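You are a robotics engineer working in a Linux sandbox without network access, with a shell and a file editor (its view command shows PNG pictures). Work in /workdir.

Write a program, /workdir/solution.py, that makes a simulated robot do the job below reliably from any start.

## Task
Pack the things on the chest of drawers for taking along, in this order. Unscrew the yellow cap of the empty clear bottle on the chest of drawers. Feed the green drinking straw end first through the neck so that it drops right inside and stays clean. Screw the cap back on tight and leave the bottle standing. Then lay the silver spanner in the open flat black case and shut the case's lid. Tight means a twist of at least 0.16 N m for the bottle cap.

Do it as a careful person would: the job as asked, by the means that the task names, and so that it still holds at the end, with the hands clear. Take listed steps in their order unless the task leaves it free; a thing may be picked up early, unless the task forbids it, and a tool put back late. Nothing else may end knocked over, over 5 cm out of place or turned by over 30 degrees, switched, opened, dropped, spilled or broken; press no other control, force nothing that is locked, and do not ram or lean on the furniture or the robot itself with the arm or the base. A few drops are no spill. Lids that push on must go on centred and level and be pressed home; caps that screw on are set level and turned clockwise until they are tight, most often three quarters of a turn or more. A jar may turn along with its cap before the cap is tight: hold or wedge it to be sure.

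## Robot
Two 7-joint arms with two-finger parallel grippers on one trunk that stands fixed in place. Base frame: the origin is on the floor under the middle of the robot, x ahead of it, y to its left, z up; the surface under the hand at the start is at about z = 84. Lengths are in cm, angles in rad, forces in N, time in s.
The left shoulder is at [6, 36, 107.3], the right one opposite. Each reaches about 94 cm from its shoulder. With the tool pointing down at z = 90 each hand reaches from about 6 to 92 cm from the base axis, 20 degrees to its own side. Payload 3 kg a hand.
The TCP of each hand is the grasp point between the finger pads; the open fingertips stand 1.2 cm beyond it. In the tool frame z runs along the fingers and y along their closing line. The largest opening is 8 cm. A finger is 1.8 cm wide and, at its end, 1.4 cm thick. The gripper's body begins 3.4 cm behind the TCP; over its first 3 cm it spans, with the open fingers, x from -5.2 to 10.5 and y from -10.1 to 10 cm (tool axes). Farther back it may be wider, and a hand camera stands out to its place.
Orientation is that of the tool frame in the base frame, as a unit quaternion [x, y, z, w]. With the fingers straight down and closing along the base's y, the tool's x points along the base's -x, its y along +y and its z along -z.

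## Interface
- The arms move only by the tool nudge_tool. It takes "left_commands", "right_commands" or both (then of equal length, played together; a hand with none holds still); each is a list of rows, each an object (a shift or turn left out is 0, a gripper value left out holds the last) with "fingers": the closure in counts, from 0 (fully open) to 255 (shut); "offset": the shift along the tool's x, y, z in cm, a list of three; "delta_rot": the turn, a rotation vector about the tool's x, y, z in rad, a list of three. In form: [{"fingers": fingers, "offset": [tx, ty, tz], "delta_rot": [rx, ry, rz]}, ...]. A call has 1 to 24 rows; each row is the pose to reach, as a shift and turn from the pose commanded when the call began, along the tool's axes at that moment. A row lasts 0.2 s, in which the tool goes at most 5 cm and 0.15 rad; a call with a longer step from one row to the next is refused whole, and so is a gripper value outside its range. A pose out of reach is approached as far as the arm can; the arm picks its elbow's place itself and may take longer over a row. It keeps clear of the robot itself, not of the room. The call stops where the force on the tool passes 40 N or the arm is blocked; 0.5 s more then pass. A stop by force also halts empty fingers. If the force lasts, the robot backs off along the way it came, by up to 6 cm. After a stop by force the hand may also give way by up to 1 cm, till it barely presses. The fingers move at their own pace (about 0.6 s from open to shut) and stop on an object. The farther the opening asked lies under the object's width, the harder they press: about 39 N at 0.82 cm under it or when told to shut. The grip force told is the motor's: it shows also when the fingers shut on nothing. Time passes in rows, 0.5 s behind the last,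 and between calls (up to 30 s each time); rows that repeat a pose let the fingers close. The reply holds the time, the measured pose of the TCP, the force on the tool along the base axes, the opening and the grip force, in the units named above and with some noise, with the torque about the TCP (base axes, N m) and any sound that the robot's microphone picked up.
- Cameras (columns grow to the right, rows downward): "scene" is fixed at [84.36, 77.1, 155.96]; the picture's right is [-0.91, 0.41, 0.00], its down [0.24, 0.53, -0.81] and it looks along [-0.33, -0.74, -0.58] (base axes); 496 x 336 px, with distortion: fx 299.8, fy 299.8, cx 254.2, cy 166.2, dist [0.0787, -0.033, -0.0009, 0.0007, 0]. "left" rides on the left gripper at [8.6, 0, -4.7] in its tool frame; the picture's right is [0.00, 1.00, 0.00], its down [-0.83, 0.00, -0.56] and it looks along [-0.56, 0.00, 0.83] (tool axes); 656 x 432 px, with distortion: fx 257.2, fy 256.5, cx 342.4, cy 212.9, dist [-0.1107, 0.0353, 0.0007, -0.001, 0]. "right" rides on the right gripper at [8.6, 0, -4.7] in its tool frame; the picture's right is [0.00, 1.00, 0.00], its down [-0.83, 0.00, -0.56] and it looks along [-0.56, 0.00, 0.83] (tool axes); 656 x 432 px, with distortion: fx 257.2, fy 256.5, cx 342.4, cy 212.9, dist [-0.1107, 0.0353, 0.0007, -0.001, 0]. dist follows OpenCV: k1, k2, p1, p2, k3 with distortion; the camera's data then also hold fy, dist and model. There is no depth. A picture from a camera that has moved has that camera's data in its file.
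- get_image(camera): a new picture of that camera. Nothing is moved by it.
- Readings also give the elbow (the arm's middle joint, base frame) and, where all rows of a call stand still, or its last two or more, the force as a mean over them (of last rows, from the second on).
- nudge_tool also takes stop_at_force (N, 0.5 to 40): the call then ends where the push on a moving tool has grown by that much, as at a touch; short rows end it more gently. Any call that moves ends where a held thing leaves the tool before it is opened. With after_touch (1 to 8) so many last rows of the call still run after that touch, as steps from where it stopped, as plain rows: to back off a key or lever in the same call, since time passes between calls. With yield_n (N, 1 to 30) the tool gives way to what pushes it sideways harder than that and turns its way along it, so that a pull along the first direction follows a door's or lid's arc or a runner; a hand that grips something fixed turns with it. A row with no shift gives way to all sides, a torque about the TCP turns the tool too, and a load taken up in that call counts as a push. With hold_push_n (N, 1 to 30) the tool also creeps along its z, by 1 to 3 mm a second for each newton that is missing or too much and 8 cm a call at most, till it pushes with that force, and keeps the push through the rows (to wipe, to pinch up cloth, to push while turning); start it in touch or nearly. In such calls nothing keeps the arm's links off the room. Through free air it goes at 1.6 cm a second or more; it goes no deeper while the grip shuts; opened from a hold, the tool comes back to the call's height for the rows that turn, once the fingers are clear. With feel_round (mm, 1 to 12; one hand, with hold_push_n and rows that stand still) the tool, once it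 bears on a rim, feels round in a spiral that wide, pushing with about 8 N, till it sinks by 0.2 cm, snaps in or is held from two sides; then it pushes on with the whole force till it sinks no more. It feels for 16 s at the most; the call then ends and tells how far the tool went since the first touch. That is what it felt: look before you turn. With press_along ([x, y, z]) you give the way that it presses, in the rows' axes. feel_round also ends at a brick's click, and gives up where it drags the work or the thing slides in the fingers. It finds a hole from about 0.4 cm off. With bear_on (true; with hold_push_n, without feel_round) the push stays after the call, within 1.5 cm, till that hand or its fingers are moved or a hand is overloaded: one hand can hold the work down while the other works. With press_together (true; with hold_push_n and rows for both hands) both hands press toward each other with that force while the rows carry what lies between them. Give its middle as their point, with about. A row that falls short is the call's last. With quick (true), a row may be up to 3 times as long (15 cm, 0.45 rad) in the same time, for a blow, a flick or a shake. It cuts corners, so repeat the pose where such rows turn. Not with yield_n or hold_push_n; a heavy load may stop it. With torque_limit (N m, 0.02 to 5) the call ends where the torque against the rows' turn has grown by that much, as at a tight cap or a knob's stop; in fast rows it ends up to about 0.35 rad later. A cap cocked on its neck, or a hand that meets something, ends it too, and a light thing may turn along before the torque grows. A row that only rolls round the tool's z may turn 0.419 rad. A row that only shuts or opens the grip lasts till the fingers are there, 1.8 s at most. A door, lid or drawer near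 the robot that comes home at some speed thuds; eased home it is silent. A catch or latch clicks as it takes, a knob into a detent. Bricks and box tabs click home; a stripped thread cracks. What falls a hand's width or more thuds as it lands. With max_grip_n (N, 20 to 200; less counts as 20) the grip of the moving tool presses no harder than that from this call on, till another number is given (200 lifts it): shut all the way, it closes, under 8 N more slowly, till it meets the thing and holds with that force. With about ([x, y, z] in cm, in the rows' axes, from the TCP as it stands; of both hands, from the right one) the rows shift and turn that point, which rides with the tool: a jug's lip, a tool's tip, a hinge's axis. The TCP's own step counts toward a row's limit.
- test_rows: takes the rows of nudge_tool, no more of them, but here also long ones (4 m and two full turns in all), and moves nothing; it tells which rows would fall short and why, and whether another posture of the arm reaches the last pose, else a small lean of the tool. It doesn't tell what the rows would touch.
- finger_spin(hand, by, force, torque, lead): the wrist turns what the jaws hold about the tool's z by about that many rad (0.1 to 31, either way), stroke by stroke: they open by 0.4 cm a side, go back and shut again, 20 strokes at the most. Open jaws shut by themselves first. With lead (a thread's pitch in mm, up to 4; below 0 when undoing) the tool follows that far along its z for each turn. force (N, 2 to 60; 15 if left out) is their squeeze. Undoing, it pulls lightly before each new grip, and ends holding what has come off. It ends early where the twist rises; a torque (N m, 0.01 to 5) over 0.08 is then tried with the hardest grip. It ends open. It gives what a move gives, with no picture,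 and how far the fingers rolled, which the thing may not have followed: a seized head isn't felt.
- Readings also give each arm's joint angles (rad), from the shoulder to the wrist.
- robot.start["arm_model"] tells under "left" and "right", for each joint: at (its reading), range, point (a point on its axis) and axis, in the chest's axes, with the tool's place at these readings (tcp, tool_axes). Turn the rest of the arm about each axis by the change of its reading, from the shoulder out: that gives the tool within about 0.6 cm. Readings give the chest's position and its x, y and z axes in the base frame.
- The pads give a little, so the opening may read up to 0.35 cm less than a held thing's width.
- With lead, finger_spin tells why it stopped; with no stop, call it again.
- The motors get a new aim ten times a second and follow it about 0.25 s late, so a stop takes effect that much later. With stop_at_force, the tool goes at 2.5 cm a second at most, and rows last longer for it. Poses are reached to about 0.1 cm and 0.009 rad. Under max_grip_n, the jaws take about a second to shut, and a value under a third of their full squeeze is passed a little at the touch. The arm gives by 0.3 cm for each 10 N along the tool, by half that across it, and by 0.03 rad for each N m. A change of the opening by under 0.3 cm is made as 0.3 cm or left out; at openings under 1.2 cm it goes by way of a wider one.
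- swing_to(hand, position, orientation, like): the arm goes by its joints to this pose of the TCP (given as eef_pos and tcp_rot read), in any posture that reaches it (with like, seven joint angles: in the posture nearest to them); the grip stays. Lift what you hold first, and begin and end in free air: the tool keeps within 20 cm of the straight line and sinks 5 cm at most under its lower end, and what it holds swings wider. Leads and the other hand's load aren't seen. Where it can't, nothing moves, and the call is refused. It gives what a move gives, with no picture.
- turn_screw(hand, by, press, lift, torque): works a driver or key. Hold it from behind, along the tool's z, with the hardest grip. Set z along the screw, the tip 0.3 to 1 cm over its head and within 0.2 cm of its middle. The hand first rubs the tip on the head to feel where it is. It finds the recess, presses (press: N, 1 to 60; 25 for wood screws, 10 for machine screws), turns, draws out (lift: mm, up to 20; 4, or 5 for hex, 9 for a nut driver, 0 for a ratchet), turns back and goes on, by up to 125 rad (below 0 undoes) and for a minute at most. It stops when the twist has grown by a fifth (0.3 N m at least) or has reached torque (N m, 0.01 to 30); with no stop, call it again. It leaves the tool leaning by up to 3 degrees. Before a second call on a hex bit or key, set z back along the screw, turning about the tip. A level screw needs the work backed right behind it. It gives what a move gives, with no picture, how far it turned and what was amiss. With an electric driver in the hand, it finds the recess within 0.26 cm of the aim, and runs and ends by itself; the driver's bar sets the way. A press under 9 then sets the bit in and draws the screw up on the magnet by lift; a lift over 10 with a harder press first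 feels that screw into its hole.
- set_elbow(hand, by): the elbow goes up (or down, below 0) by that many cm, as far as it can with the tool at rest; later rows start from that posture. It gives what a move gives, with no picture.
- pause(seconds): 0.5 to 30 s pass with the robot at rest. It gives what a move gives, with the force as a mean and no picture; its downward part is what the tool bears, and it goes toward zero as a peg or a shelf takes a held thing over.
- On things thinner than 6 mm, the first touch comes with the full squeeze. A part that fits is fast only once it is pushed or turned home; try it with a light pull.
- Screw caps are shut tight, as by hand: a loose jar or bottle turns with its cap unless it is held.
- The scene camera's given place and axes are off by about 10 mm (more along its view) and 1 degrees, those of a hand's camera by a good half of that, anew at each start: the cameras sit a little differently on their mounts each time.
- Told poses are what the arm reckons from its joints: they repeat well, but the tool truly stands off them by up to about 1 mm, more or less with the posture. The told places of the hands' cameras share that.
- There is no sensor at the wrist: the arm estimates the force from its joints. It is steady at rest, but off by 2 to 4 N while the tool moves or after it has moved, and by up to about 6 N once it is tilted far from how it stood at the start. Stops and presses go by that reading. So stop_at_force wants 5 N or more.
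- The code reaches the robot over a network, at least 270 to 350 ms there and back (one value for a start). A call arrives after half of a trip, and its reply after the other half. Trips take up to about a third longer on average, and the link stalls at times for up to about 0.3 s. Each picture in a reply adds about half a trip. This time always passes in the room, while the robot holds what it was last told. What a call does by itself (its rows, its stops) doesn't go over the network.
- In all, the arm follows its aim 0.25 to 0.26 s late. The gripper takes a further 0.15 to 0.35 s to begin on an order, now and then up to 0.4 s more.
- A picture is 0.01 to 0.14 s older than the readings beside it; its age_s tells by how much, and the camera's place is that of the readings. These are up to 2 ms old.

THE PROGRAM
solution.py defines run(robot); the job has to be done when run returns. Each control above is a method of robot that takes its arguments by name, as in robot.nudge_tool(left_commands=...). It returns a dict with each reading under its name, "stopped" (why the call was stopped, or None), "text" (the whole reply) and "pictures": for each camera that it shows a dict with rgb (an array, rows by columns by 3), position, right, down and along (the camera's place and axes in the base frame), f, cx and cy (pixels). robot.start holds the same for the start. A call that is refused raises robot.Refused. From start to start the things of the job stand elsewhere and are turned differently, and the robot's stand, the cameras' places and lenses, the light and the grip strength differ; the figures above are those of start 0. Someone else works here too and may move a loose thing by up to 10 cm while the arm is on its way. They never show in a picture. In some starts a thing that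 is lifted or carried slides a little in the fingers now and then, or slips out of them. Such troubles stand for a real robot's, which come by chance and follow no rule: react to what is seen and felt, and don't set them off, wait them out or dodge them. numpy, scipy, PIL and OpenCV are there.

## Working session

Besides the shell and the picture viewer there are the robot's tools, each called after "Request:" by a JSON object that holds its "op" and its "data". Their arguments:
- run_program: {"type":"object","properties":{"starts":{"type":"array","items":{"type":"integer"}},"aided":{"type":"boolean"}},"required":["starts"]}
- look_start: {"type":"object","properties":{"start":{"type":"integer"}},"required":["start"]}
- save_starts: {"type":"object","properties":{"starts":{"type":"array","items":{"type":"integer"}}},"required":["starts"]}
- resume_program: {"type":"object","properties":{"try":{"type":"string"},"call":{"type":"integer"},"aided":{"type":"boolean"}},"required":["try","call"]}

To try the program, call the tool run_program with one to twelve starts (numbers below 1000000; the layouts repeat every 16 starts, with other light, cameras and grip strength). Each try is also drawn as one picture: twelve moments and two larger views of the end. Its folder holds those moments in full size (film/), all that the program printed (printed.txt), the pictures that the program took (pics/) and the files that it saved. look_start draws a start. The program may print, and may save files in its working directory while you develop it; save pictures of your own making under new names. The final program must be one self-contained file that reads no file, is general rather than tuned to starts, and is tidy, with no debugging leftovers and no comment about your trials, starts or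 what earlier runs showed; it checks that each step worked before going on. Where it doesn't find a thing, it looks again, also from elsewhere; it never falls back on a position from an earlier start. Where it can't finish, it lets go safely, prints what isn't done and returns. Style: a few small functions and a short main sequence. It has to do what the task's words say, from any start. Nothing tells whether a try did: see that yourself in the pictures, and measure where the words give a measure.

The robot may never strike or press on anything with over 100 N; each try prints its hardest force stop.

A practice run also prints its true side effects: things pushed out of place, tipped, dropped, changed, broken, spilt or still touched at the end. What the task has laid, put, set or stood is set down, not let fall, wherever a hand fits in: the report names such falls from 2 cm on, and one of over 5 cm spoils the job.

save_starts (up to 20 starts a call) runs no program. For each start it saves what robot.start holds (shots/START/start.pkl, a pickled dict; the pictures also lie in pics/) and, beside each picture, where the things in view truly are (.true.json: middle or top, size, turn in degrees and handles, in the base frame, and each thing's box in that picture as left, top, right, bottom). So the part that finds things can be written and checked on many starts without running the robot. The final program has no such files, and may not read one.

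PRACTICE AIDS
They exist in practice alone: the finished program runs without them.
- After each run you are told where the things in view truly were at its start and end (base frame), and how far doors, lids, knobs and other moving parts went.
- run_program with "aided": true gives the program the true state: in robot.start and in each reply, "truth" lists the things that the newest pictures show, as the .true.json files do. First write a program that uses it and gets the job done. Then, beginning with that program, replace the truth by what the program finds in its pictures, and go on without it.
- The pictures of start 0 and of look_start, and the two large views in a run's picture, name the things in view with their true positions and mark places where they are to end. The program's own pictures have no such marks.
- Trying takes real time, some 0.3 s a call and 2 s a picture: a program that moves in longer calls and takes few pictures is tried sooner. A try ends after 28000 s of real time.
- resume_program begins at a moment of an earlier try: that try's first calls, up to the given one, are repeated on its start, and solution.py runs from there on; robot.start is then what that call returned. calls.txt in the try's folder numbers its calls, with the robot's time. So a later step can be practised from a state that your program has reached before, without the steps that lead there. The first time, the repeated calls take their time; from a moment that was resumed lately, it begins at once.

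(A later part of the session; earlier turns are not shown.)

```bash
cd /workdir && cat src/e_ways.py; sed -n 1,250p src/f_job.py
```

```text
# ---------------------------------------------------------------- ways to get at the things

# Paths of the tool in the frame of a thing, with a cost each. The hand looks at the thing from the first poses.
Ways = namedtuple('Ways', 'thing paths costs width skip spare')
HEADINGS = np.radians(range(0, 360, 15))
CAP_GRIP, STRAW_DROP = TOP + 22.5, TOP + 23.7


def ways(thing, options, width=8., skip=(), spare=lambda place: []):
    """skip names the things that the hand may touch, and spare gives further room that it has to leave free."""
    paths, costs = zip(*options)
    return Ways(thing, np.array(paths), np.array(costs, float), width, skip, spare)


def raised(tool, *heights):
    return [shifted(tool, height * UP) for height in heights]


def cap_ways(holder=0.):
    """Straight down on the bottle, with the camera best across the heading of the hand that holds it."""
    return ways('bottle', [(raised(pose(CAP_GRIP * UP, leaning(heading, 0.)), 6.5, 4, 1.5), 3 * np.cos(heading - holder) ** 2)
                           for heading in HEADINGS])


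def loose_cap_ways():
    tools = [pose((LOOSE_CAP + CAP_GRIP - CAP) * UP, leaning(heading, 0.)) for heading in HEADINGS]
    return ways('cap', [(raised(tool, 12, 4, 0), 0) for tool in tools], 5.5, ('cap',))


def hold_ways():
    options = []
    for heading, lean in grid(HEADINGS, np.radians([78, 72])):
        tool = pose((TOP + 14) * UP - .4 * flat(heading), leaning(heading, lean))
        options.append(([shifted(tool, up * UP - back * flat(heading)) for back, up in ((11, 3), (6, .5), (0, 0))], 3 * np.cos(lean)))
    return ways('bottle', options, skip=('bottle',), spare=headroom)


def carry_ways(track):
    """Take the bottle by its top, carry it just over the chest along the track, and draw back.

    The hand always leans, since the cap may cling to pads that stand square to it.
    """
    options = []
    for heading, lean, roll in grid(HEADINGS, np.radians([16, 28, 42, 60, 78]), (0, np.pi)):
        tool = pose((CAP + .1 + .4 * np.cos(lean)) * UP, leaning(heading, lean) @ turned(UP, roll))
        back = UP / 3 - tool[:3, 2]
        carry = [shifted(tool, point + 1.3 * UP) for point in track]
        options.append(([shifted(tool, 8 * back), shifted(tool, 3.5 * back), tool, *carry, shifted(carry[-1], 5 * back)], 2 * lean + roll / 3))
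    return ways('bottle', options, skip=('bottle',))


def pick_pose(along, heading, lean):
    """The fingertips just over the top, astride a thing that lies along x."""
    rot = leaning(heading, lean)
    return pose((along, 0, TOP + .14 + .9 * abs(np.sin(lean))) - FINGERTIP * rot[:, 2], rot)


def pick_path(along, heading, lean):
    tool = pick_pose(along, heading, lean)
    return [shifted(tool, 4 * UP - 8 * tool[:3, 2]), *raised(tool, 4, 0)]


def straw_ways():
    options = []
    for end, inward, turn, lean in grid((0, np.pi), (2.5, 5, 8), (0, np.pi), np.linspace(-1, 1, 9)):
        path = pick_path((inward - STRAW_LENGTH / 2) * np.cos(end), end + turn, lean)
        options.append((path, .4 * inward + turn / 3 + 3 * abs(lean) + 4 * lean ** 2))
    return ways('straw', options, 2.5, ('straw',))


def feed_pose(tip, direction, heading, height):
    """The tool pose that hangs a straw, given in the tool's frame, straight over the neck with its tip at this height."""
    rot = frame(-UP, flat(heading)) @ frame(direction, UP).T
    return pose(height * UP - rot @ tip, rot)


def feed_ways(tip=(-19, 0, 1), direction=(-1, 0, 0), headings=HEADINGS):
    tools = [feed_pose(np.array(tip), np.array(direction), heading, NECK) for heading in headings]
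    return ways('bottle', [(raised(tool, 4.5, -8, STRAW_DROP + 2 * abs(direction[2]) - tool[2, 3]), 0) for tool in tools], .6)


def lay_ways(lean, along):
    """Low over the rim into the case, tipped away from its lid, and out again; along is where the fingers are on the spanner."""
    options = []
    for heading, tip, x, y, turn in grid((0, np.pi), np.radians([15, 20, 25]), (-1, 0, 1), (-.6, -1.2, -1.8), (-.25, 0, .25)):
        tool = pose((x, y, TOP + 1.8), turned((1, 0, 0), tip) @ yawed(turn)) @ shifted(pick_pose(along * np.cos(heading), heading, lean), -TOP * UP)
        options.append((raised(tool, 3.2, 2.8, 0, 4) + [shifted(tool, (0, -2, 13))], 3 * tip + .4 * abs(x) + 2 * abs(turn)))
    return ways('case', options, 1.8, ('spanner',))


def spanner_ways(lean, case):
    """Down on the spanner, so that the hand can go straight on into the case, whose pose is given in the spanner's frame."""
    options, lay = [], lay_ways(lean, 0)
    for along, heading in grid((0, -1.5, 1.5, -3.2, 3.2), (0, np.pi)):
        pick = pick_path(along, heading, lean)
        for i in RNG.choice(len(lay.paths), 24, replace=False):
            turn = Rot.from_matrix((np.linalg.inv(pick[0]) @ case @ lay.paths[i, 0])[:3, :3]).magnitude()
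            options.append(([*pick, *case @ lay.paths[i]], 1.5 * abs(along) + turn + lay.costs[i]))
    return ways('spanner', options, 3.3, ('spanner',))


def lid_ways(angle):
    """Come behind the lid with shut fingertips and follow the arc of its edge; a push lower down drags the case."""
    lids = [lid_frame(np.zeros(3), a) for a in np.linspace(angle, np.radians(15), 7)]
    options = []
    for (out, behind), along, (heading, lean), roll in itertools.product(
            ((10, 2), (11.5, 3), (12.4, 2.6)), (-7.5, -4, 0, 4, 7.5), [(0., 0.), *grid(HEADINGS[::3], (.3, .6, 1))], HEADINGS[::6]):
        rot = leaning(heading, lean) @ turned(UP, roll)
        tips = [(along, out, -LID_DEPTH - behind)] + [(along, 12.1 - .5 * lean, -LID_DEPTH - 1)] * 2 + [(along, 11.3, -LID_DEPTH - 1)] * 4
        path = [pose(hinge + axes @ tip - .3 * rot[:, 2], rot) for (hinge, axes), tip in zip(lids, tips)]
        entry = [shifted(path[0], back * unit(UP / 2 - rot[:, 2])) for back in (9, 5.5, 3, 1.5)]
        options.append((entry + path, .4 * abs(along) + 1.5 * lean + rot[1, 2]))
    found, lid = ways('case', options, 0., ('lid', 'spanner')), lid_solids(np.zeros(3), angle)
    clear = gap(*carried(np.vstack([HAND, finger_balls(0)]), found.paths[:, :5]), lid).min(1) > .7
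    return found._replace(paths=found.paths[clear], costs=found.costs[clear])


def slide_ways(start, end):
    """Put spread fingertips down on both sides of the case's middle line, and push its front wall along that line."""
    options = []
    for heading, lean, aside in grid((-np.pi / 2, np.pi / 2), (0, -.25, .25, -.5, .5), (0, -1.5, 1.5)):
        down, pushed = (shifted(pick_pose(aside, heading, lean), (0, y, 1.7)) for y in (start, end))
        options.append((raised(down, 12, 5, 0) + raised(pushed, 0, 5), 6 * abs(lean) + abs(aside)))
    return ways('case', options, 6., ('tray', 'spanner') + ('lid',) * bool(end > start))


def press_ways():
    options = []
    for heading, lean in grid(HEADINGS, (0, .3, .6)):
        tool = shifted(pick_pose(0, heading, lean), (0, -4.3, RIM + LID_DEPTH - TOP))
        options.append((raised(tool, 12, 4), 6 * lean))
    return ways('case', options, 0.)


def choose(cell, arm, options, alone=False):
    """Plan one of the ways; alone leaves the other arm out of account."""
    place = cell.places[options.thing]
    solids = cell.solids(arm, *options.skip, *('left', 'right') * alone) + options.spare(place)
    return arm.plan(stand(place) @ options.paths, options.costs, solids, options.width)


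def free_arm(cell, options):
    """An empty hand that can follow one of these ways, with the other arm parked; or None."""
    for arm in (cell.right, cell.left):
        if not arm.holds and choose(cell, arm, options, alone=True):
            cell.other(arm).park()
            return arm
    return None


def check_way(cell, way, name):
    """A thing that there is no way to may not be where it seems to be."""
    if not way:
        cell.lost.add(name)
        raise Trouble(f'no hand can get at the {name}')


def approach(cell, arm, options):
    """Go toward a thing, looking at it twice more on the way; gives the rest of the path."""
    choice = arm and (choose(cell, arm, options) or choose(cell, arm, options))
    check_way(cell, choice, options.thing)
    path = options.paths[choice.index]
    arm.travel(choice.postures[0])
    arm.opening, arm.retreat = options.width, []
    for tool in path[:2]:
        arm.retreat = [arm.pose]
        arm.move(stand(cell.places[options.thing]) @ tool, fingers=None if arm.holds else closure_for(options.width))
        cell.look_again(arm, options.thing)
    path = stand(cell.places[options.thing]) @ path
    arm.retreat = [path[1], path[0]]
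    return path[2:]


# ---------------------------------------------------------------- moving things about

def free_room(cell, spots, *skip):
    """How far spots on the top are from its edge and from the things on it."""
    column = spots[..., None, :] * [1, 1, 0] + np.outer(TOP + np.array([1, 11, 21]), UP)
    things = cell.things('chest', *skip) + lid_solids(cell.places['case'], 0.)
    return np.minimum(gap(column, 0, things), 20 - cell.overhang(spots, 20))


def put_down(cell, arm):
    """Lay what a hand holds on a free part of the top."""
    name, spots = arm.holds, cell.anywhere(4, HEADINGS[::3])
    along = np.insert(placed(grid(np.linspace(-.5, .5, 7) * RODS[name][0], [0]), spots), 2, 0, axis=-1)
    room = np.minimum(free_room(cell, along).min(1), 8)
    spots, costs = spots[room > 3], (.1 * norm(at(arm.pos, 0) - spots * [1, 1, 0]) - room)[room > 3]
    paths = np.array([raised(stand(spot) @ arm.grasp, 12, 1.5) for spot in spots])
    choice = arm.plan(paths, costs, cell.solids(arm), 3.3)
    check(choice, f'there is no room to put the {name} down')
    arm.travel(choice.postures[0])
    arm.opening, arm.retreat = arm.width + 2, [paths[choice.index, 0]]
    arm.move(paths[choice.index, 1])
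    arm.touch(1.7)
    cell.places[name] = spots[choice.index]
    arm.let_go()


def free_track(cell, spot):
    """The shifts that take the bottle round the tall things, and if it can be the flat ones, to a spot; or None."""
    start = at(cell.places['bottle'], 0)
    bends = np.vstack([(start + spot) / 2, cell.anywhere(3)])
    points = np.concatenate([np.linspace(start, bends, 12), np.linspace(bends, spot, 12)])
    room = free_room(cell, points, 'bottle', 'straw', 'spanner')
    costs = norm(bends - start) + norm(spot - bends) + 2 * np.maximum(6 - free_room(cell, points, 'bottle'), 0).sum(0)
    costs[room.min(0) < min(4.5, room[0, 0] - .3, room[-1, 0] - .3)] = np.inf
    return [0 * start, bends[costs.argmin()] - start, spot - start] if np.isfinite(costs.min()) else None


def carry_bottle(cell, spot):
    """Stand the bottle at a spot; False if no hand has a way there."""
    track = free_track(cell, spot)
    arm = track and free_arm(cell, carry_ways(track))
    if not arm:
        return False
    grasp, *path, _ = approach(cell, arm, carry_ways(track))
    start, back = cell.places['bottle'], (arm.retreat[-1] - grasp)[:3, 3]
    arm.move(grasp)
    check(2.2 < arm.grip(255, 25) < 3.6, 'the hand has missed the bottle')
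    arm.holds = 'bottle'
    cell.homes.setdefault('bottle', start)
    try:
        arm.move(*path, step=1.5)
    finally:
        cell.places['bottle'] = at(start + arm.pos - grasp[:3, 3], 0)
        arm.retreat = [shifted(arm.pose, back)]
        if arm.gripping:
            arm.touch(2.1)
    arm.let_go()
    cell.look_again(arm, 'bottle')
    return True


def move_bottle(cell, doable):
    """Stand the bottle at a free spot that makes some work doable."""
    spots = cell.anywhere(2)
    room = free_room(cell, spots, 'bottle')
    stretch = np.maximum(norm(spots - at(cell.right.shoulder, 0)) - 68, 0)
    costs = stretch - 1.5 * np.minimum(room, 10) + .15 * norm(spots - cell.places['bottle']) + RNG.uniform(0, 2, len(spots))
    for spot in [spots[i] for i in np.argsort(costs) if room[i] > 5.5][:40]:
        if cell.supposing('bottle', spot, doable) and carry_bottle(cell, spot):
            return


def bottle_workable(cell):
    """Whether both hands can do the rest of their work on the bottle."""
    needs = [(cell.right, cap_ways()), (cell.left, hold_ways())]
    if not cell.fed:
        needs += [(cell.left, feed_ways()), (cell.left, straw_ways())][:1 if cell.left.holds == 'straw' else 2]
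    return gap(at(cell.places['bottle'], CAP + 8)[None], 13.5, cell.things('bottle')) > 0 and all(
        (choice := choose(cell, arm, options, alone=True)) and choice.room > 1 for arm, options in needs)


def make_workable(cell):
    """Stand the bottle elsewhere if the hands cannot work on it where it is."""
    if cell.work_spot is not None and norm(cell.places['bottle'] - cell.work_spot) < 1.5:
        return
    if not any(bottle_workable(cell) for _ in range(2)):
        if cell.left.holds == 'straw':
            put_down(cell, cell.left)
        elif cell.left.holds:
            cell.left.let_go()
        move_bottle(cell, bottle_workable)
    cell.work_spot = cell.places['bottle']


def put_bottle_back(cell):
    home = cell.homes.get('bottle')
    if home is not None and norm(cell.places['bottle'] - home) > 3.5:
        spots = home + np.insert(np.vstack([(0, 0), ring(1.5, 8), ring(3, 8)]), 2, 0, axis=1)
        spots = spots[np.argsort(.2 * norm(spots - home) - np.minimum(free_room(cell, spots, 'bottle'), 4.5))]
        check(any(carry_bottle(cell, spot) for spot in spots[:5]), 'the bottle cannot be put back')


def moved_back(case, distance):
    return case + distance * yawed(case[2])[:, 1]


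def slide_case(cell, distance):
    """Draw the open case forward from inside (distance below 0), or push the shut case back from outside."""
    options = slide_ways(-2.5, distance - 5.2) if distance < 0 else slide_ways(-10.5, distance - 7.3)
    arm = free_arm(cell, options)
    *path, up = approach(cell, arm, options)
    arm.move(*path, step=1)
    cell.places['case'] = moved_back(cell.places['case'], distance)
    arm.retreat = [up, shifted(up, 7 * UP)]
    arm.withdraw()
    cell.look_again(arm, 'case')


def case_shift(cell, doable):
    """How far the case has to come forward to make some work doable; None if that is of no help."""
    for distance in (0, 4, 6, 7.5, 9):
        place = moved_back(cell.places['case'], -distance)
        front = np.insert(placed(grid(np.linspace(-1, 1, 15), [-1]) * CASE, place), 2, TOP + 1, axis=1)
        if distance and (cell.overhang(place, 5) or gap(front, .5, cell.things('case')) < 0):
            break
        if cell.supposing('case', place, doable):
            return distance
    return None


def make_room(cell, doable):
    """Draw the case forward and stand the bottle aside, as far as some work on the case needs it."""
    def possible(cell):
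        return case_shift(cell, doable) is not None

    cell.homes.setdefault('case', cell.places['case'])
    if not possible(cell) and cell.supposing('bottle', np.array([-100., 0, 0]), possible):
        move_bottle(cell, possible)
    if distance := case_shift(cell, doable):
        slide_case(cell, -distance)


def put_case_back(cell):
    case = cell.places['case']
    distance = (cell.homes['case'] - case) @ yawed(case[2])[:, 1]
    if distance > 3:
        slide_case(cell, distance - .7)


# ---------------------------------------------------------------- the cap

def hold_bottle(cell):
    """Hold the bottle from the side with the left hand; gives the hand's heading."""
    left = cell.left
    if left.holds == 'bottle':
        return bearing(left.pose[:3, 2])
    make_workable(cell)
    if not cell.right.holds or not choose(cell, left, hold_ways()):
        cell.right.park()
    left.move(*approach(cell, left, hold_ways()))
    check(4.8 < left.grip(255, 30) < 6.6, 'the left hand has missed the bottle')
    left.holds, across = 'bottle', left.pose[:3, 1]
    cell.places['bottle'] = at(cell.places['bottle'] + across * (at(left.pos - cell.places['bottle'], 0) @ across), 0)
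    return bearing(left.pose[:3, 2])


def spin(cell, by, force, **options):
    """Turn the cap until the wrist stops by itself; gives the reason and the angle."""
    rolled = 0
    for more in (0, 15, 30):
        reply = cell.call('finger_spin', hand='right', by=by, force=force + more, lead=3 * int(np.sign(by)), **options)
        rolled += abs(reply['fingers rolled'])
        if reply['stopped']:
            break
    return str(reply['stopped']), rolled


def take_cap(right):
    right.take('cap', np.array([[0, 0, .6, 1.7]]), loose_cap_ways().paths[0, -1])
    right.lift(4.5)


def twist_off(cell):
    cell.lost.add('cap')
    stopped, _ = spin(cell, -12, 30)
    check('come off' in stopped and 2.6 < cell.right.width < 3.4, f'the cap has not come off ({stopped})')
    cell.capped = False
    cell.lost.remove('cap')
    take_cap(cell.right)


def look_at_bottle(cell, arm):
    return [arm.look(at(cell.places['bottle'], CAP - 8), side, .6) for side in (-.8, 0, .8)]


def find_cap(cell, arm):
    """A cap that has left the hand is either on the neck or on the top."""
    views, top = look_at_bottle(cell, arm), at(cell.places['bottle'], CAP + .3)[None]
    cell.capped = np.median([view.sample(view.cue('yellow'), top) for view in views]) > .5
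    cell.places.pop('cap', None)
    if cell.capped:
        cell.lost.remove('cap')
    else:
        cell.search(arm, 'cap', views)


def pick_cap(cell):
    cell.left.park()
    cell.right.move(*approach(cell, cell.right, loose_cap_ways()))
    check(2.6 < cell.right.grip(255, 25) < 3.4, 'the hand has missed the cap')
    del cell.places['cap']
    take_cap(cell.right)


def unscrew_cap(cell):
    if cell.capped:
        above, = approach(cell, cell.right, cap_ways(hold_bottle(cell)))
        cell.right.move(shifted(above, (CAP_GRIP - above[2, 3]) * UP))
        twist_off(cell)


def screw_cap_on(cell):
    right = cell.right
    if cell.tight:
        return
    if cell.capped:
        unscrew_cap(cell)
    elif not right.holds:
        pick_cap(cell)
    right.move(*approach(cell, right, cap_ways(hold_bottle(cell))))
    check(right.touch(2.5), 'the cap has not met the neck')
    if right.pos[2] > CAP_GRIP + .9:
        cell.call('nudge_tool', right_commands=[{}] * 2, hold_push_n=6, feel_round=5)
    stopped, rolled = spin(cell, 12, 25, torque=.3)
    right.holds, right.load, cell.capped = None, NOTHING, True
    cell.tight = 'torque' in stopped and rolled > 3 and right.pos[2] < CAP_GRIP + .4
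    if not cell.tight:
        twist_off(cell)
        raise Trouble(f'the cap has not run home ({stopped})')
    right.let_go()
    cell.left.let_go()
    cell.look_again(right, 'bottle', [right.picture(), cell.left.picture()])


# ---------------------------------------------------------------- the straw

def take_rod(cell, arm, name, length, radius):
    """Note that the hand holds a long thing, with balls along it from its near end to its far end, and lift it."""
```

```bash
cd /workdir && sed -n 251,510p src/f_job.py; cat dev/dbg.py
```

```text
    grasp = np.linalg.inv(stand(cell.places[name])) @ arm.pose
    ends = sorted([np.linalg.solve(grasp, [x, 0, TOP + .35, 1])[:3] for x in (length / 2, -length / 2)], key=norm)
    above, entry = arm.retreat
    arm.take(name, np.insert(np.linspace(*ends, 12), 3, radius, axis=1), grasp)
    arm.move(above, (above + entry) / 2, step=1.5)


def pick_straw(cell):
    """The straw bears no more than a slight pinch, and the jaws stop that exactly only if they have just been shut."""
    left = cell.left
    left.grip(255)
    left.move(*approach(cell, left, straw_ways()), step=.6)
    left.grip(closure_for(.6))
    take_rod(cell, left, 'straw', STRAW_LENGTH, .5)
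    check(left.has_load(), 'the fingers have missed the straw')


def sight_straw(arm, own, side):
    """Correct how the straw sits in a hand, by that hand's own view and one from the side; gives its tip and direction."""
    tool, (near, far) = arm.pose, arm.load[[0, -1], :3]
    shaft, end = np.arange(-16, 0, .7), np.arange(-6, 5, .1)

    def line(trials):
        tips = far + trials * [0, 1, 1]
        return tips, unit(tips - near - trials[:, :1] * UP)

    def ridge(view, trials, distances):
        tips, directions = (part[:, None] @ tool[:3, :3].T for part in line(trials))
        points = tool[:3, 3] + tips + distances[:, None] * directions
        across = unit(np.cross(directions, points - view.eye))
        a, b, *flanks = (view.sample(view.cue('greenness'), points + aside * across) for aside in (.2, -.2, .7, -.7))
        return np.tanh(8 * np.maximum((a + b) / 2 - np.maximum(*flanks), 0))

    def score(trials):
        return .3 * ridge(own, trials, shaft[:15]).mean(1) + ridge(side, trials, shaft).mean(1) - trials ** 2 @ [.03, .03, .001]

    best = climb(score, grid((-.4, 0, .4), (-.4, 0, .4), np.arange(-9, 9, .2)), .15, rounds=8)[0][None]
    check(min(ridge(view, best, shaft).mean() for view in (own, side)) > .15, 'the straw is not to be seen in the hand')
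    (tip,), (direction,) = line(best)
    tip = tip + end[np.cumsum(ridge(side, best, end) - .25).argmax()] * direction
    arm.load[:, :3] = np.linspace(tip - STRAW_LENGTH * direction, tip, len(arm.load))
    return tip, direction


def watch_neck(cell):
    """Set the right camera beside the neck, across the left hand's way; gives the headings that it can guide."""
    left, neck = cell.left, at(cell.places['bottle'], NECK + 3)
    plans = [choose(cell, left, options, alone=True) for options in (feed_ways(), straw_ways())]
    check(plans[0], 'the left hand cannot bring the straw over the bottle')
    avoid = [part for plan in plans if plan for q in plan.postures for part in left.solids(q)]
    sides = HEADINGS[plans[0].index] - bearing(cell.right.shoulder - neck) + np.array([1, -1]) * np.pi / 2
    view = cell.right.look(neck, sides, .5, 0, 30, [*avoid, solid(neck + 10 * UP, (0, 0, 18), 8)])
    return HEADINGS[np.abs(np.cos(HEADINGS - bearing(neck - view.eye))) < .6]


def straw_is_in(cell, views):
    """Whether a green line runs from the bottle's floor to its neck, and none shows over the neck."""
    axis, bore = at(cell.places['bottle'], 0), grid(*[np.linspace(-1, 1, 9)] * 2, [NECK - 1])
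    feet = np.insert(ring(2.4, 48), 2, TOP + .5, axis=1)[:, None]
    lines = axis + np.linspace(feet, bore, 14)[2:12]
    return (max(np.ptp(view.sample(view.cue('greenish'), lines).mean(0)) for view in views) > .7
            and min(view.sample(view.cue('green'), axis + bore + 3.5 * UP).max() for view in views) < .5)


def find_straw(cell, arm, views=()):
    """A straw that has left the hand is either in the bottle or on the top."""
    if not (views and straw_is_in(cell, views)):
        views = look_at_bottle(cell, arm)
        cell.search(arm, 'bottle', views)
    cell.fed = straw_is_in(cell, views)
    if cell.fed:
        del cell.places['straw']
        cell.lost.remove('straw')
    else:
        cell.search(arm, 'straw', views)


def feed_straw(cell):
    left, right = cell.arms
    if cell.fed:
        return
    make_workable(cell)
    headings = watch_neck(cell)
    if left.holds == 'bottle':
        left.let_go()
        cell.look_again(left, 'bottle', [left.picture(), right.picture()])
    if not left.holds:
        pick_straw(cell)
    tip, direction = left.load[-1, :3], unit(left.load[-1, :3] - left.load[0, :3])
    choice = choose(cell, left, feed_ways(tip, direction, headings))
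    check(choice, 'the left hand cannot bring the straw over the bottle')
    left.travel(choice.postures[0])
    for height in (NECK + 1.2, NECK - 2.5):
        views = [left.picture(), right.picture()]
        tip, direction = sight_straw(left, *views)
        cell.look_again(right, 'bottle', views[1:])
        left.move(stand(cell.places['bottle']) @ feed_pose(tip, direction, headings[choice.index], height), step=1)
        left.retreat = [shifted(left.pose, (NECK + 4.5 - height) * UP)]
    left.lift(STRAW_DROP + 2 * abs(direction[2]) - left.pos[2], step=1)
    left.opening, left.retreat = 3.3, [shifted(left.pose, 3 * UP), shifted(left.pose, 5 * UP - 8 * left.pose[:3, 2])]
    cell.lost.add('straw')
    left.let_go()
    find_straw(cell, left, [left.picture(), right.picture()])
    check(cell.fed, 'the straw is not in the bottle')


# ---------------------------------------------------------------- the spanner and the case

def spanner_plan(cell):
    """The ways, with the least lean of the hand, on which the spanner can be taken into the case; or None."""
    case = np.linalg.inv(stand(cell.places['spanner'])) @ stand(cell.places['case'])
    plans = (spanner_ways(lean, case) for lean in (0, -.3, .3, -.6, .6, -.9, .9))
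    return next((options for options in plans if any(choose(cell, arm, options, alone=True) for arm in cell.arms)), None)


def pick_spanner(cell):
    cell.look_again(cell.right, 'case', [cell.right.look(at(cell.places['case'], RIM))])
    make_room(cell, spanner_plan)
    options = spanner_plan(cell)
    check_way(cell, options, 'spanner')
    arm = free_arm(cell, options)
    arm.move(approach(cell, arm, options)[0], step=.6)
    check(.6 < arm.grip(255) < 1.6, 'the hand has missed the spanner')
    take_rod(cell, arm, 'spanner', SPANNER_LENGTH - 1.5, 1.1)
    return arm


def spanner_is_in(cell):
    ends = placed(grid((-6.5, 6.5), [0]), cell.places['spanner']) - cell.places['case'][:2]
    return (np.abs(ends @ yawed(cell.places['case'][2])[:2, :2]) < CASE).all()


def lay_spanner(cell):
    arm = next((arm for arm in cell.arms if arm.holds == 'spanner'), None)
    if arm or not spanner_is_in(cell):
        arm = arm or pick_spanner(cell)
        middle, axis = arm.load[:, :3].mean(0), unit(arm.load[-1, :3] - arm.load[0, :3])
        inside, *arm.retreat = approach(cell, arm, lay_ways(-np.arctan(axis[2] / axis[0]), middle[0]))
        arm.move(inside)
        check(arm.touch(2.6) and arm.gripping, 'the spanner has not met the floor of the case')
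        cell.places['spanner'] = at(arm.pos + arm.pose[:3, :3] @ middle, bearing(arm.pose[:3, :3] @ axis))
        arm.lift(.45)
        arm.let_go()
        cell.look_again(arm, 'spanner')
        check(spanner_is_in(cell), 'the spanner is not in the case')
    del cell.places['spanner']


def look_at_lid(cell, arm):
    """Find out how far the lid is open, and where the case is now."""
    views = [arm.look(at(cell.places['case'], RIM), side, .8) for side in (-.8, 0, .8)]
    step = KINDS['case'].step
    places = cell.places['case'] + step * RNG.normal(size=(300, 3)) * 2
    fits = {lid: refine(partial(case_score, views, lid), places, step) for lid in (LID_DOWN, .7, 1.4, LID_OPEN)}
    cell.lid = max(fits, key=lambda lid: fits[lid][1])
    cell.places['case'] = fits[cell.lid][0]
    cell.lost.discard('lid')


def lid_reachable(cell):
    options = lid_ways(cell.lid)
    return any((choice := choose(cell, arm, options, alone=True)) and choice.room > .6 for arm in cell.arms)


def lower_lid(cell):
    if cell.lid == LID_DOWN:
        return
    make_room(cell, lid_reachable)
    options = lid_ways(cell.lid)
    arm = free_arm(cell, options)
    path = approach(cell, arm, options)
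    arm.move(*path[:3], step=1)
    cell.sounds = ''
    cell.lost.add('lid')
    try:
        arm.move(*path[3:], step=1)
    finally:
        arm.retreat = [shifted(arm.pose, 7 * unit(UP - arm.pose[:3, 2]))]
    cell.lid = LID_DOWN
    arm.withdraw()
    look_at_lid(cell, arm)
    check(cell.lid == LID_DOWN, 'the lid is still open')


def latch_lid(cell):
    arm = free_arm(cell, press_ways())
    approach(cell, arm, press_ways())
    arm.lift(-2.5)
    for force in (8, 16, 25, 33):
        check(arm.touch(2.5, force), 'the lid is not under the fingers')
        if 'click' in cell.sounds:
            break
        arm.lift(.7)
    check('click' in cell.sounds, 'the lid has not clicked shut')
    arm.withdraw()


# ---------------------------------------------------------------- the job

def clear_hands(cell):
    """Draw the hands back after a trouble, and note what has slipped out of them."""
    for arm in (cell.right, cell.left):
        held = arm.holds and arm.has_load()
        if arm.holds and not held:
            cell.lost.add(arm.holds)
        if arm.holds in RODS and held:
            arm.withdraw()
        elif arm.holds or arm.retreat:
            arm.let_go()


def recover(cell):
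    """Find what has got lost, with the two hands' cameras taking turns."""
    clear_hands(cell)
    cell.work_spot = None
    if not cell.lost:
        return
    cell.seeker = cell.other(cell.seeker)
    arm = cell.other(cell.seeker) if cell.seeker.holds in ('straw', 'spanner') else cell.seeker
    finders = {'straw': find_straw, 'cap': find_cap, 'lid': look_at_lid}
    for name in sorted(cell.lost):
        if name in finders:
            finders[name](cell, arm)
        else:
            cell.search(arm, name)


def give_up(cell):
    for arm in cell.arms:
        if arm.holds:
            put_down(cell, arm)


def attempt(cell, step, between=recover):
    """Do a step, beginning it anew after each trouble; tells whether it was done."""
    for again in range(8):
        try:
            if again:
                between(cell)
            step(cell)
            return True
        except Exception as trouble:
            print(f'{step.__name__}: {trouble}')
    return False


def run(robot):
    cell = Cell(robot)
    steps = [survey, unscrew_cap, feed_straw, screw_cap_on, put_bottle_back,
             lay_spanner, lower_lid, latch_lid, put_case_back, put_bottle_back]
    while steps and attempt(cell, steps[0]):
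        del steps[0]
    if steps:
        attempt(cell, clear_hands, clear_hands)
        attempt(cell, give_up, clear_hands)
    print('Not done: ' + ', '.join(step.__name__ for step in steps) if steps else 'Done.')


# ================================================================ debugging add-on
import pickle, time as _time
np.set_printoptions(precision=2, suppress=True, linewidth=200)
LOG, TRUTH = [], {}
_call, _view = Cell.call, Cell.view
def _dcall(self, control, **a):
    try: r = _call(self, control, **a)
    except self.robot.Refused as e:
        open('trace.txt', 'a').write(f'REFUSED {control} {str(e)[:200]}\n'); raise
    side = a.get('hand') or ('left' if 'left_commands' in a or a.get('camera') == 'left' else 'right')
    import sys; f = sys._getframe(1); names = []
    while f and f.f_code.co_name != 'run': names.append(f.f_code.co_name); f = f.f_back
    extra = {k: v for k, v in r.items() if not k.startswith(('left', 'right', 'chest')) and k not in ('t', 'text', 'pictures', 'truth') and v}
    opts = {k: v for k, v in a.items() if k not in ('hand', 'position', 'orientation', 'like') and 'commands' not in k}
    self.n = getattr(self, 'n', 0) + 1; reply, r = r, self.read
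    open('trace.txt', 'a').write(f"{self.n} t{r['t']} {'<'.join(n for n in names if n[0] != '<')[:60]} {side[0].upper()} {opts or ''} {r[side + '_eef_pos']} F{r[side + '_wrist_force']} w{r[side + '_width']} g{r[side + '_grip_force']} {extra or ''}"
        + (f" dq{np.abs(np.array(a['like']) - r[side + '_joint angles']).max():.2f}" if 'like' in a else '') + (f' pic{len(LOG)}' if control == 'get_image' else '') + '\n')
    return reply
def _dview(self, camera, reply):
    v = _view(self, camera, reply)
    import sys; f = sys._getframe(1); names = []
    while f and f.f_code.co_name != 'run': names.append(f.f_code.co_name); f = f.f_back
    for t in reply.get('truth', []): TRUTH[t['name'] + ('/top' if 'top' in t else '')] = dict(t, t=self.read['t'])
    LOG.append(dict(cam=camera, tag='<'.join(n for n in names[1:] if n[0] != '<' and n != 'picture')[:40], pic=reply['pictures'][camera], balls=v.robot_balls, mount=v.mount.copy(),
                    truth=dict(TRUTH), places=dict(self.places), lid=self.lid, read={k: x for k, x in self.read.items() if k not in ('pictures', 'truth', 'text')}))
    pickle.dump(LOG[-1], open('log.pkls', 'ab'))
    LOG[-1] = None
    return v
Cell.call, Cell.view = _dcall, _dview
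_print = print
def print(*a, **k):
    import sys, traceback
    _print(*a, **k); open('trace.txt', 'a').write('REFUSED ---- ' + ' '.join(map(str, a))[:150] + '\n')
    e = sys.exc_info()[1]
    if e is not None and not isinstance(e, Trouble): open('errors.txt', 'a').write(traceback.format_exc())
```

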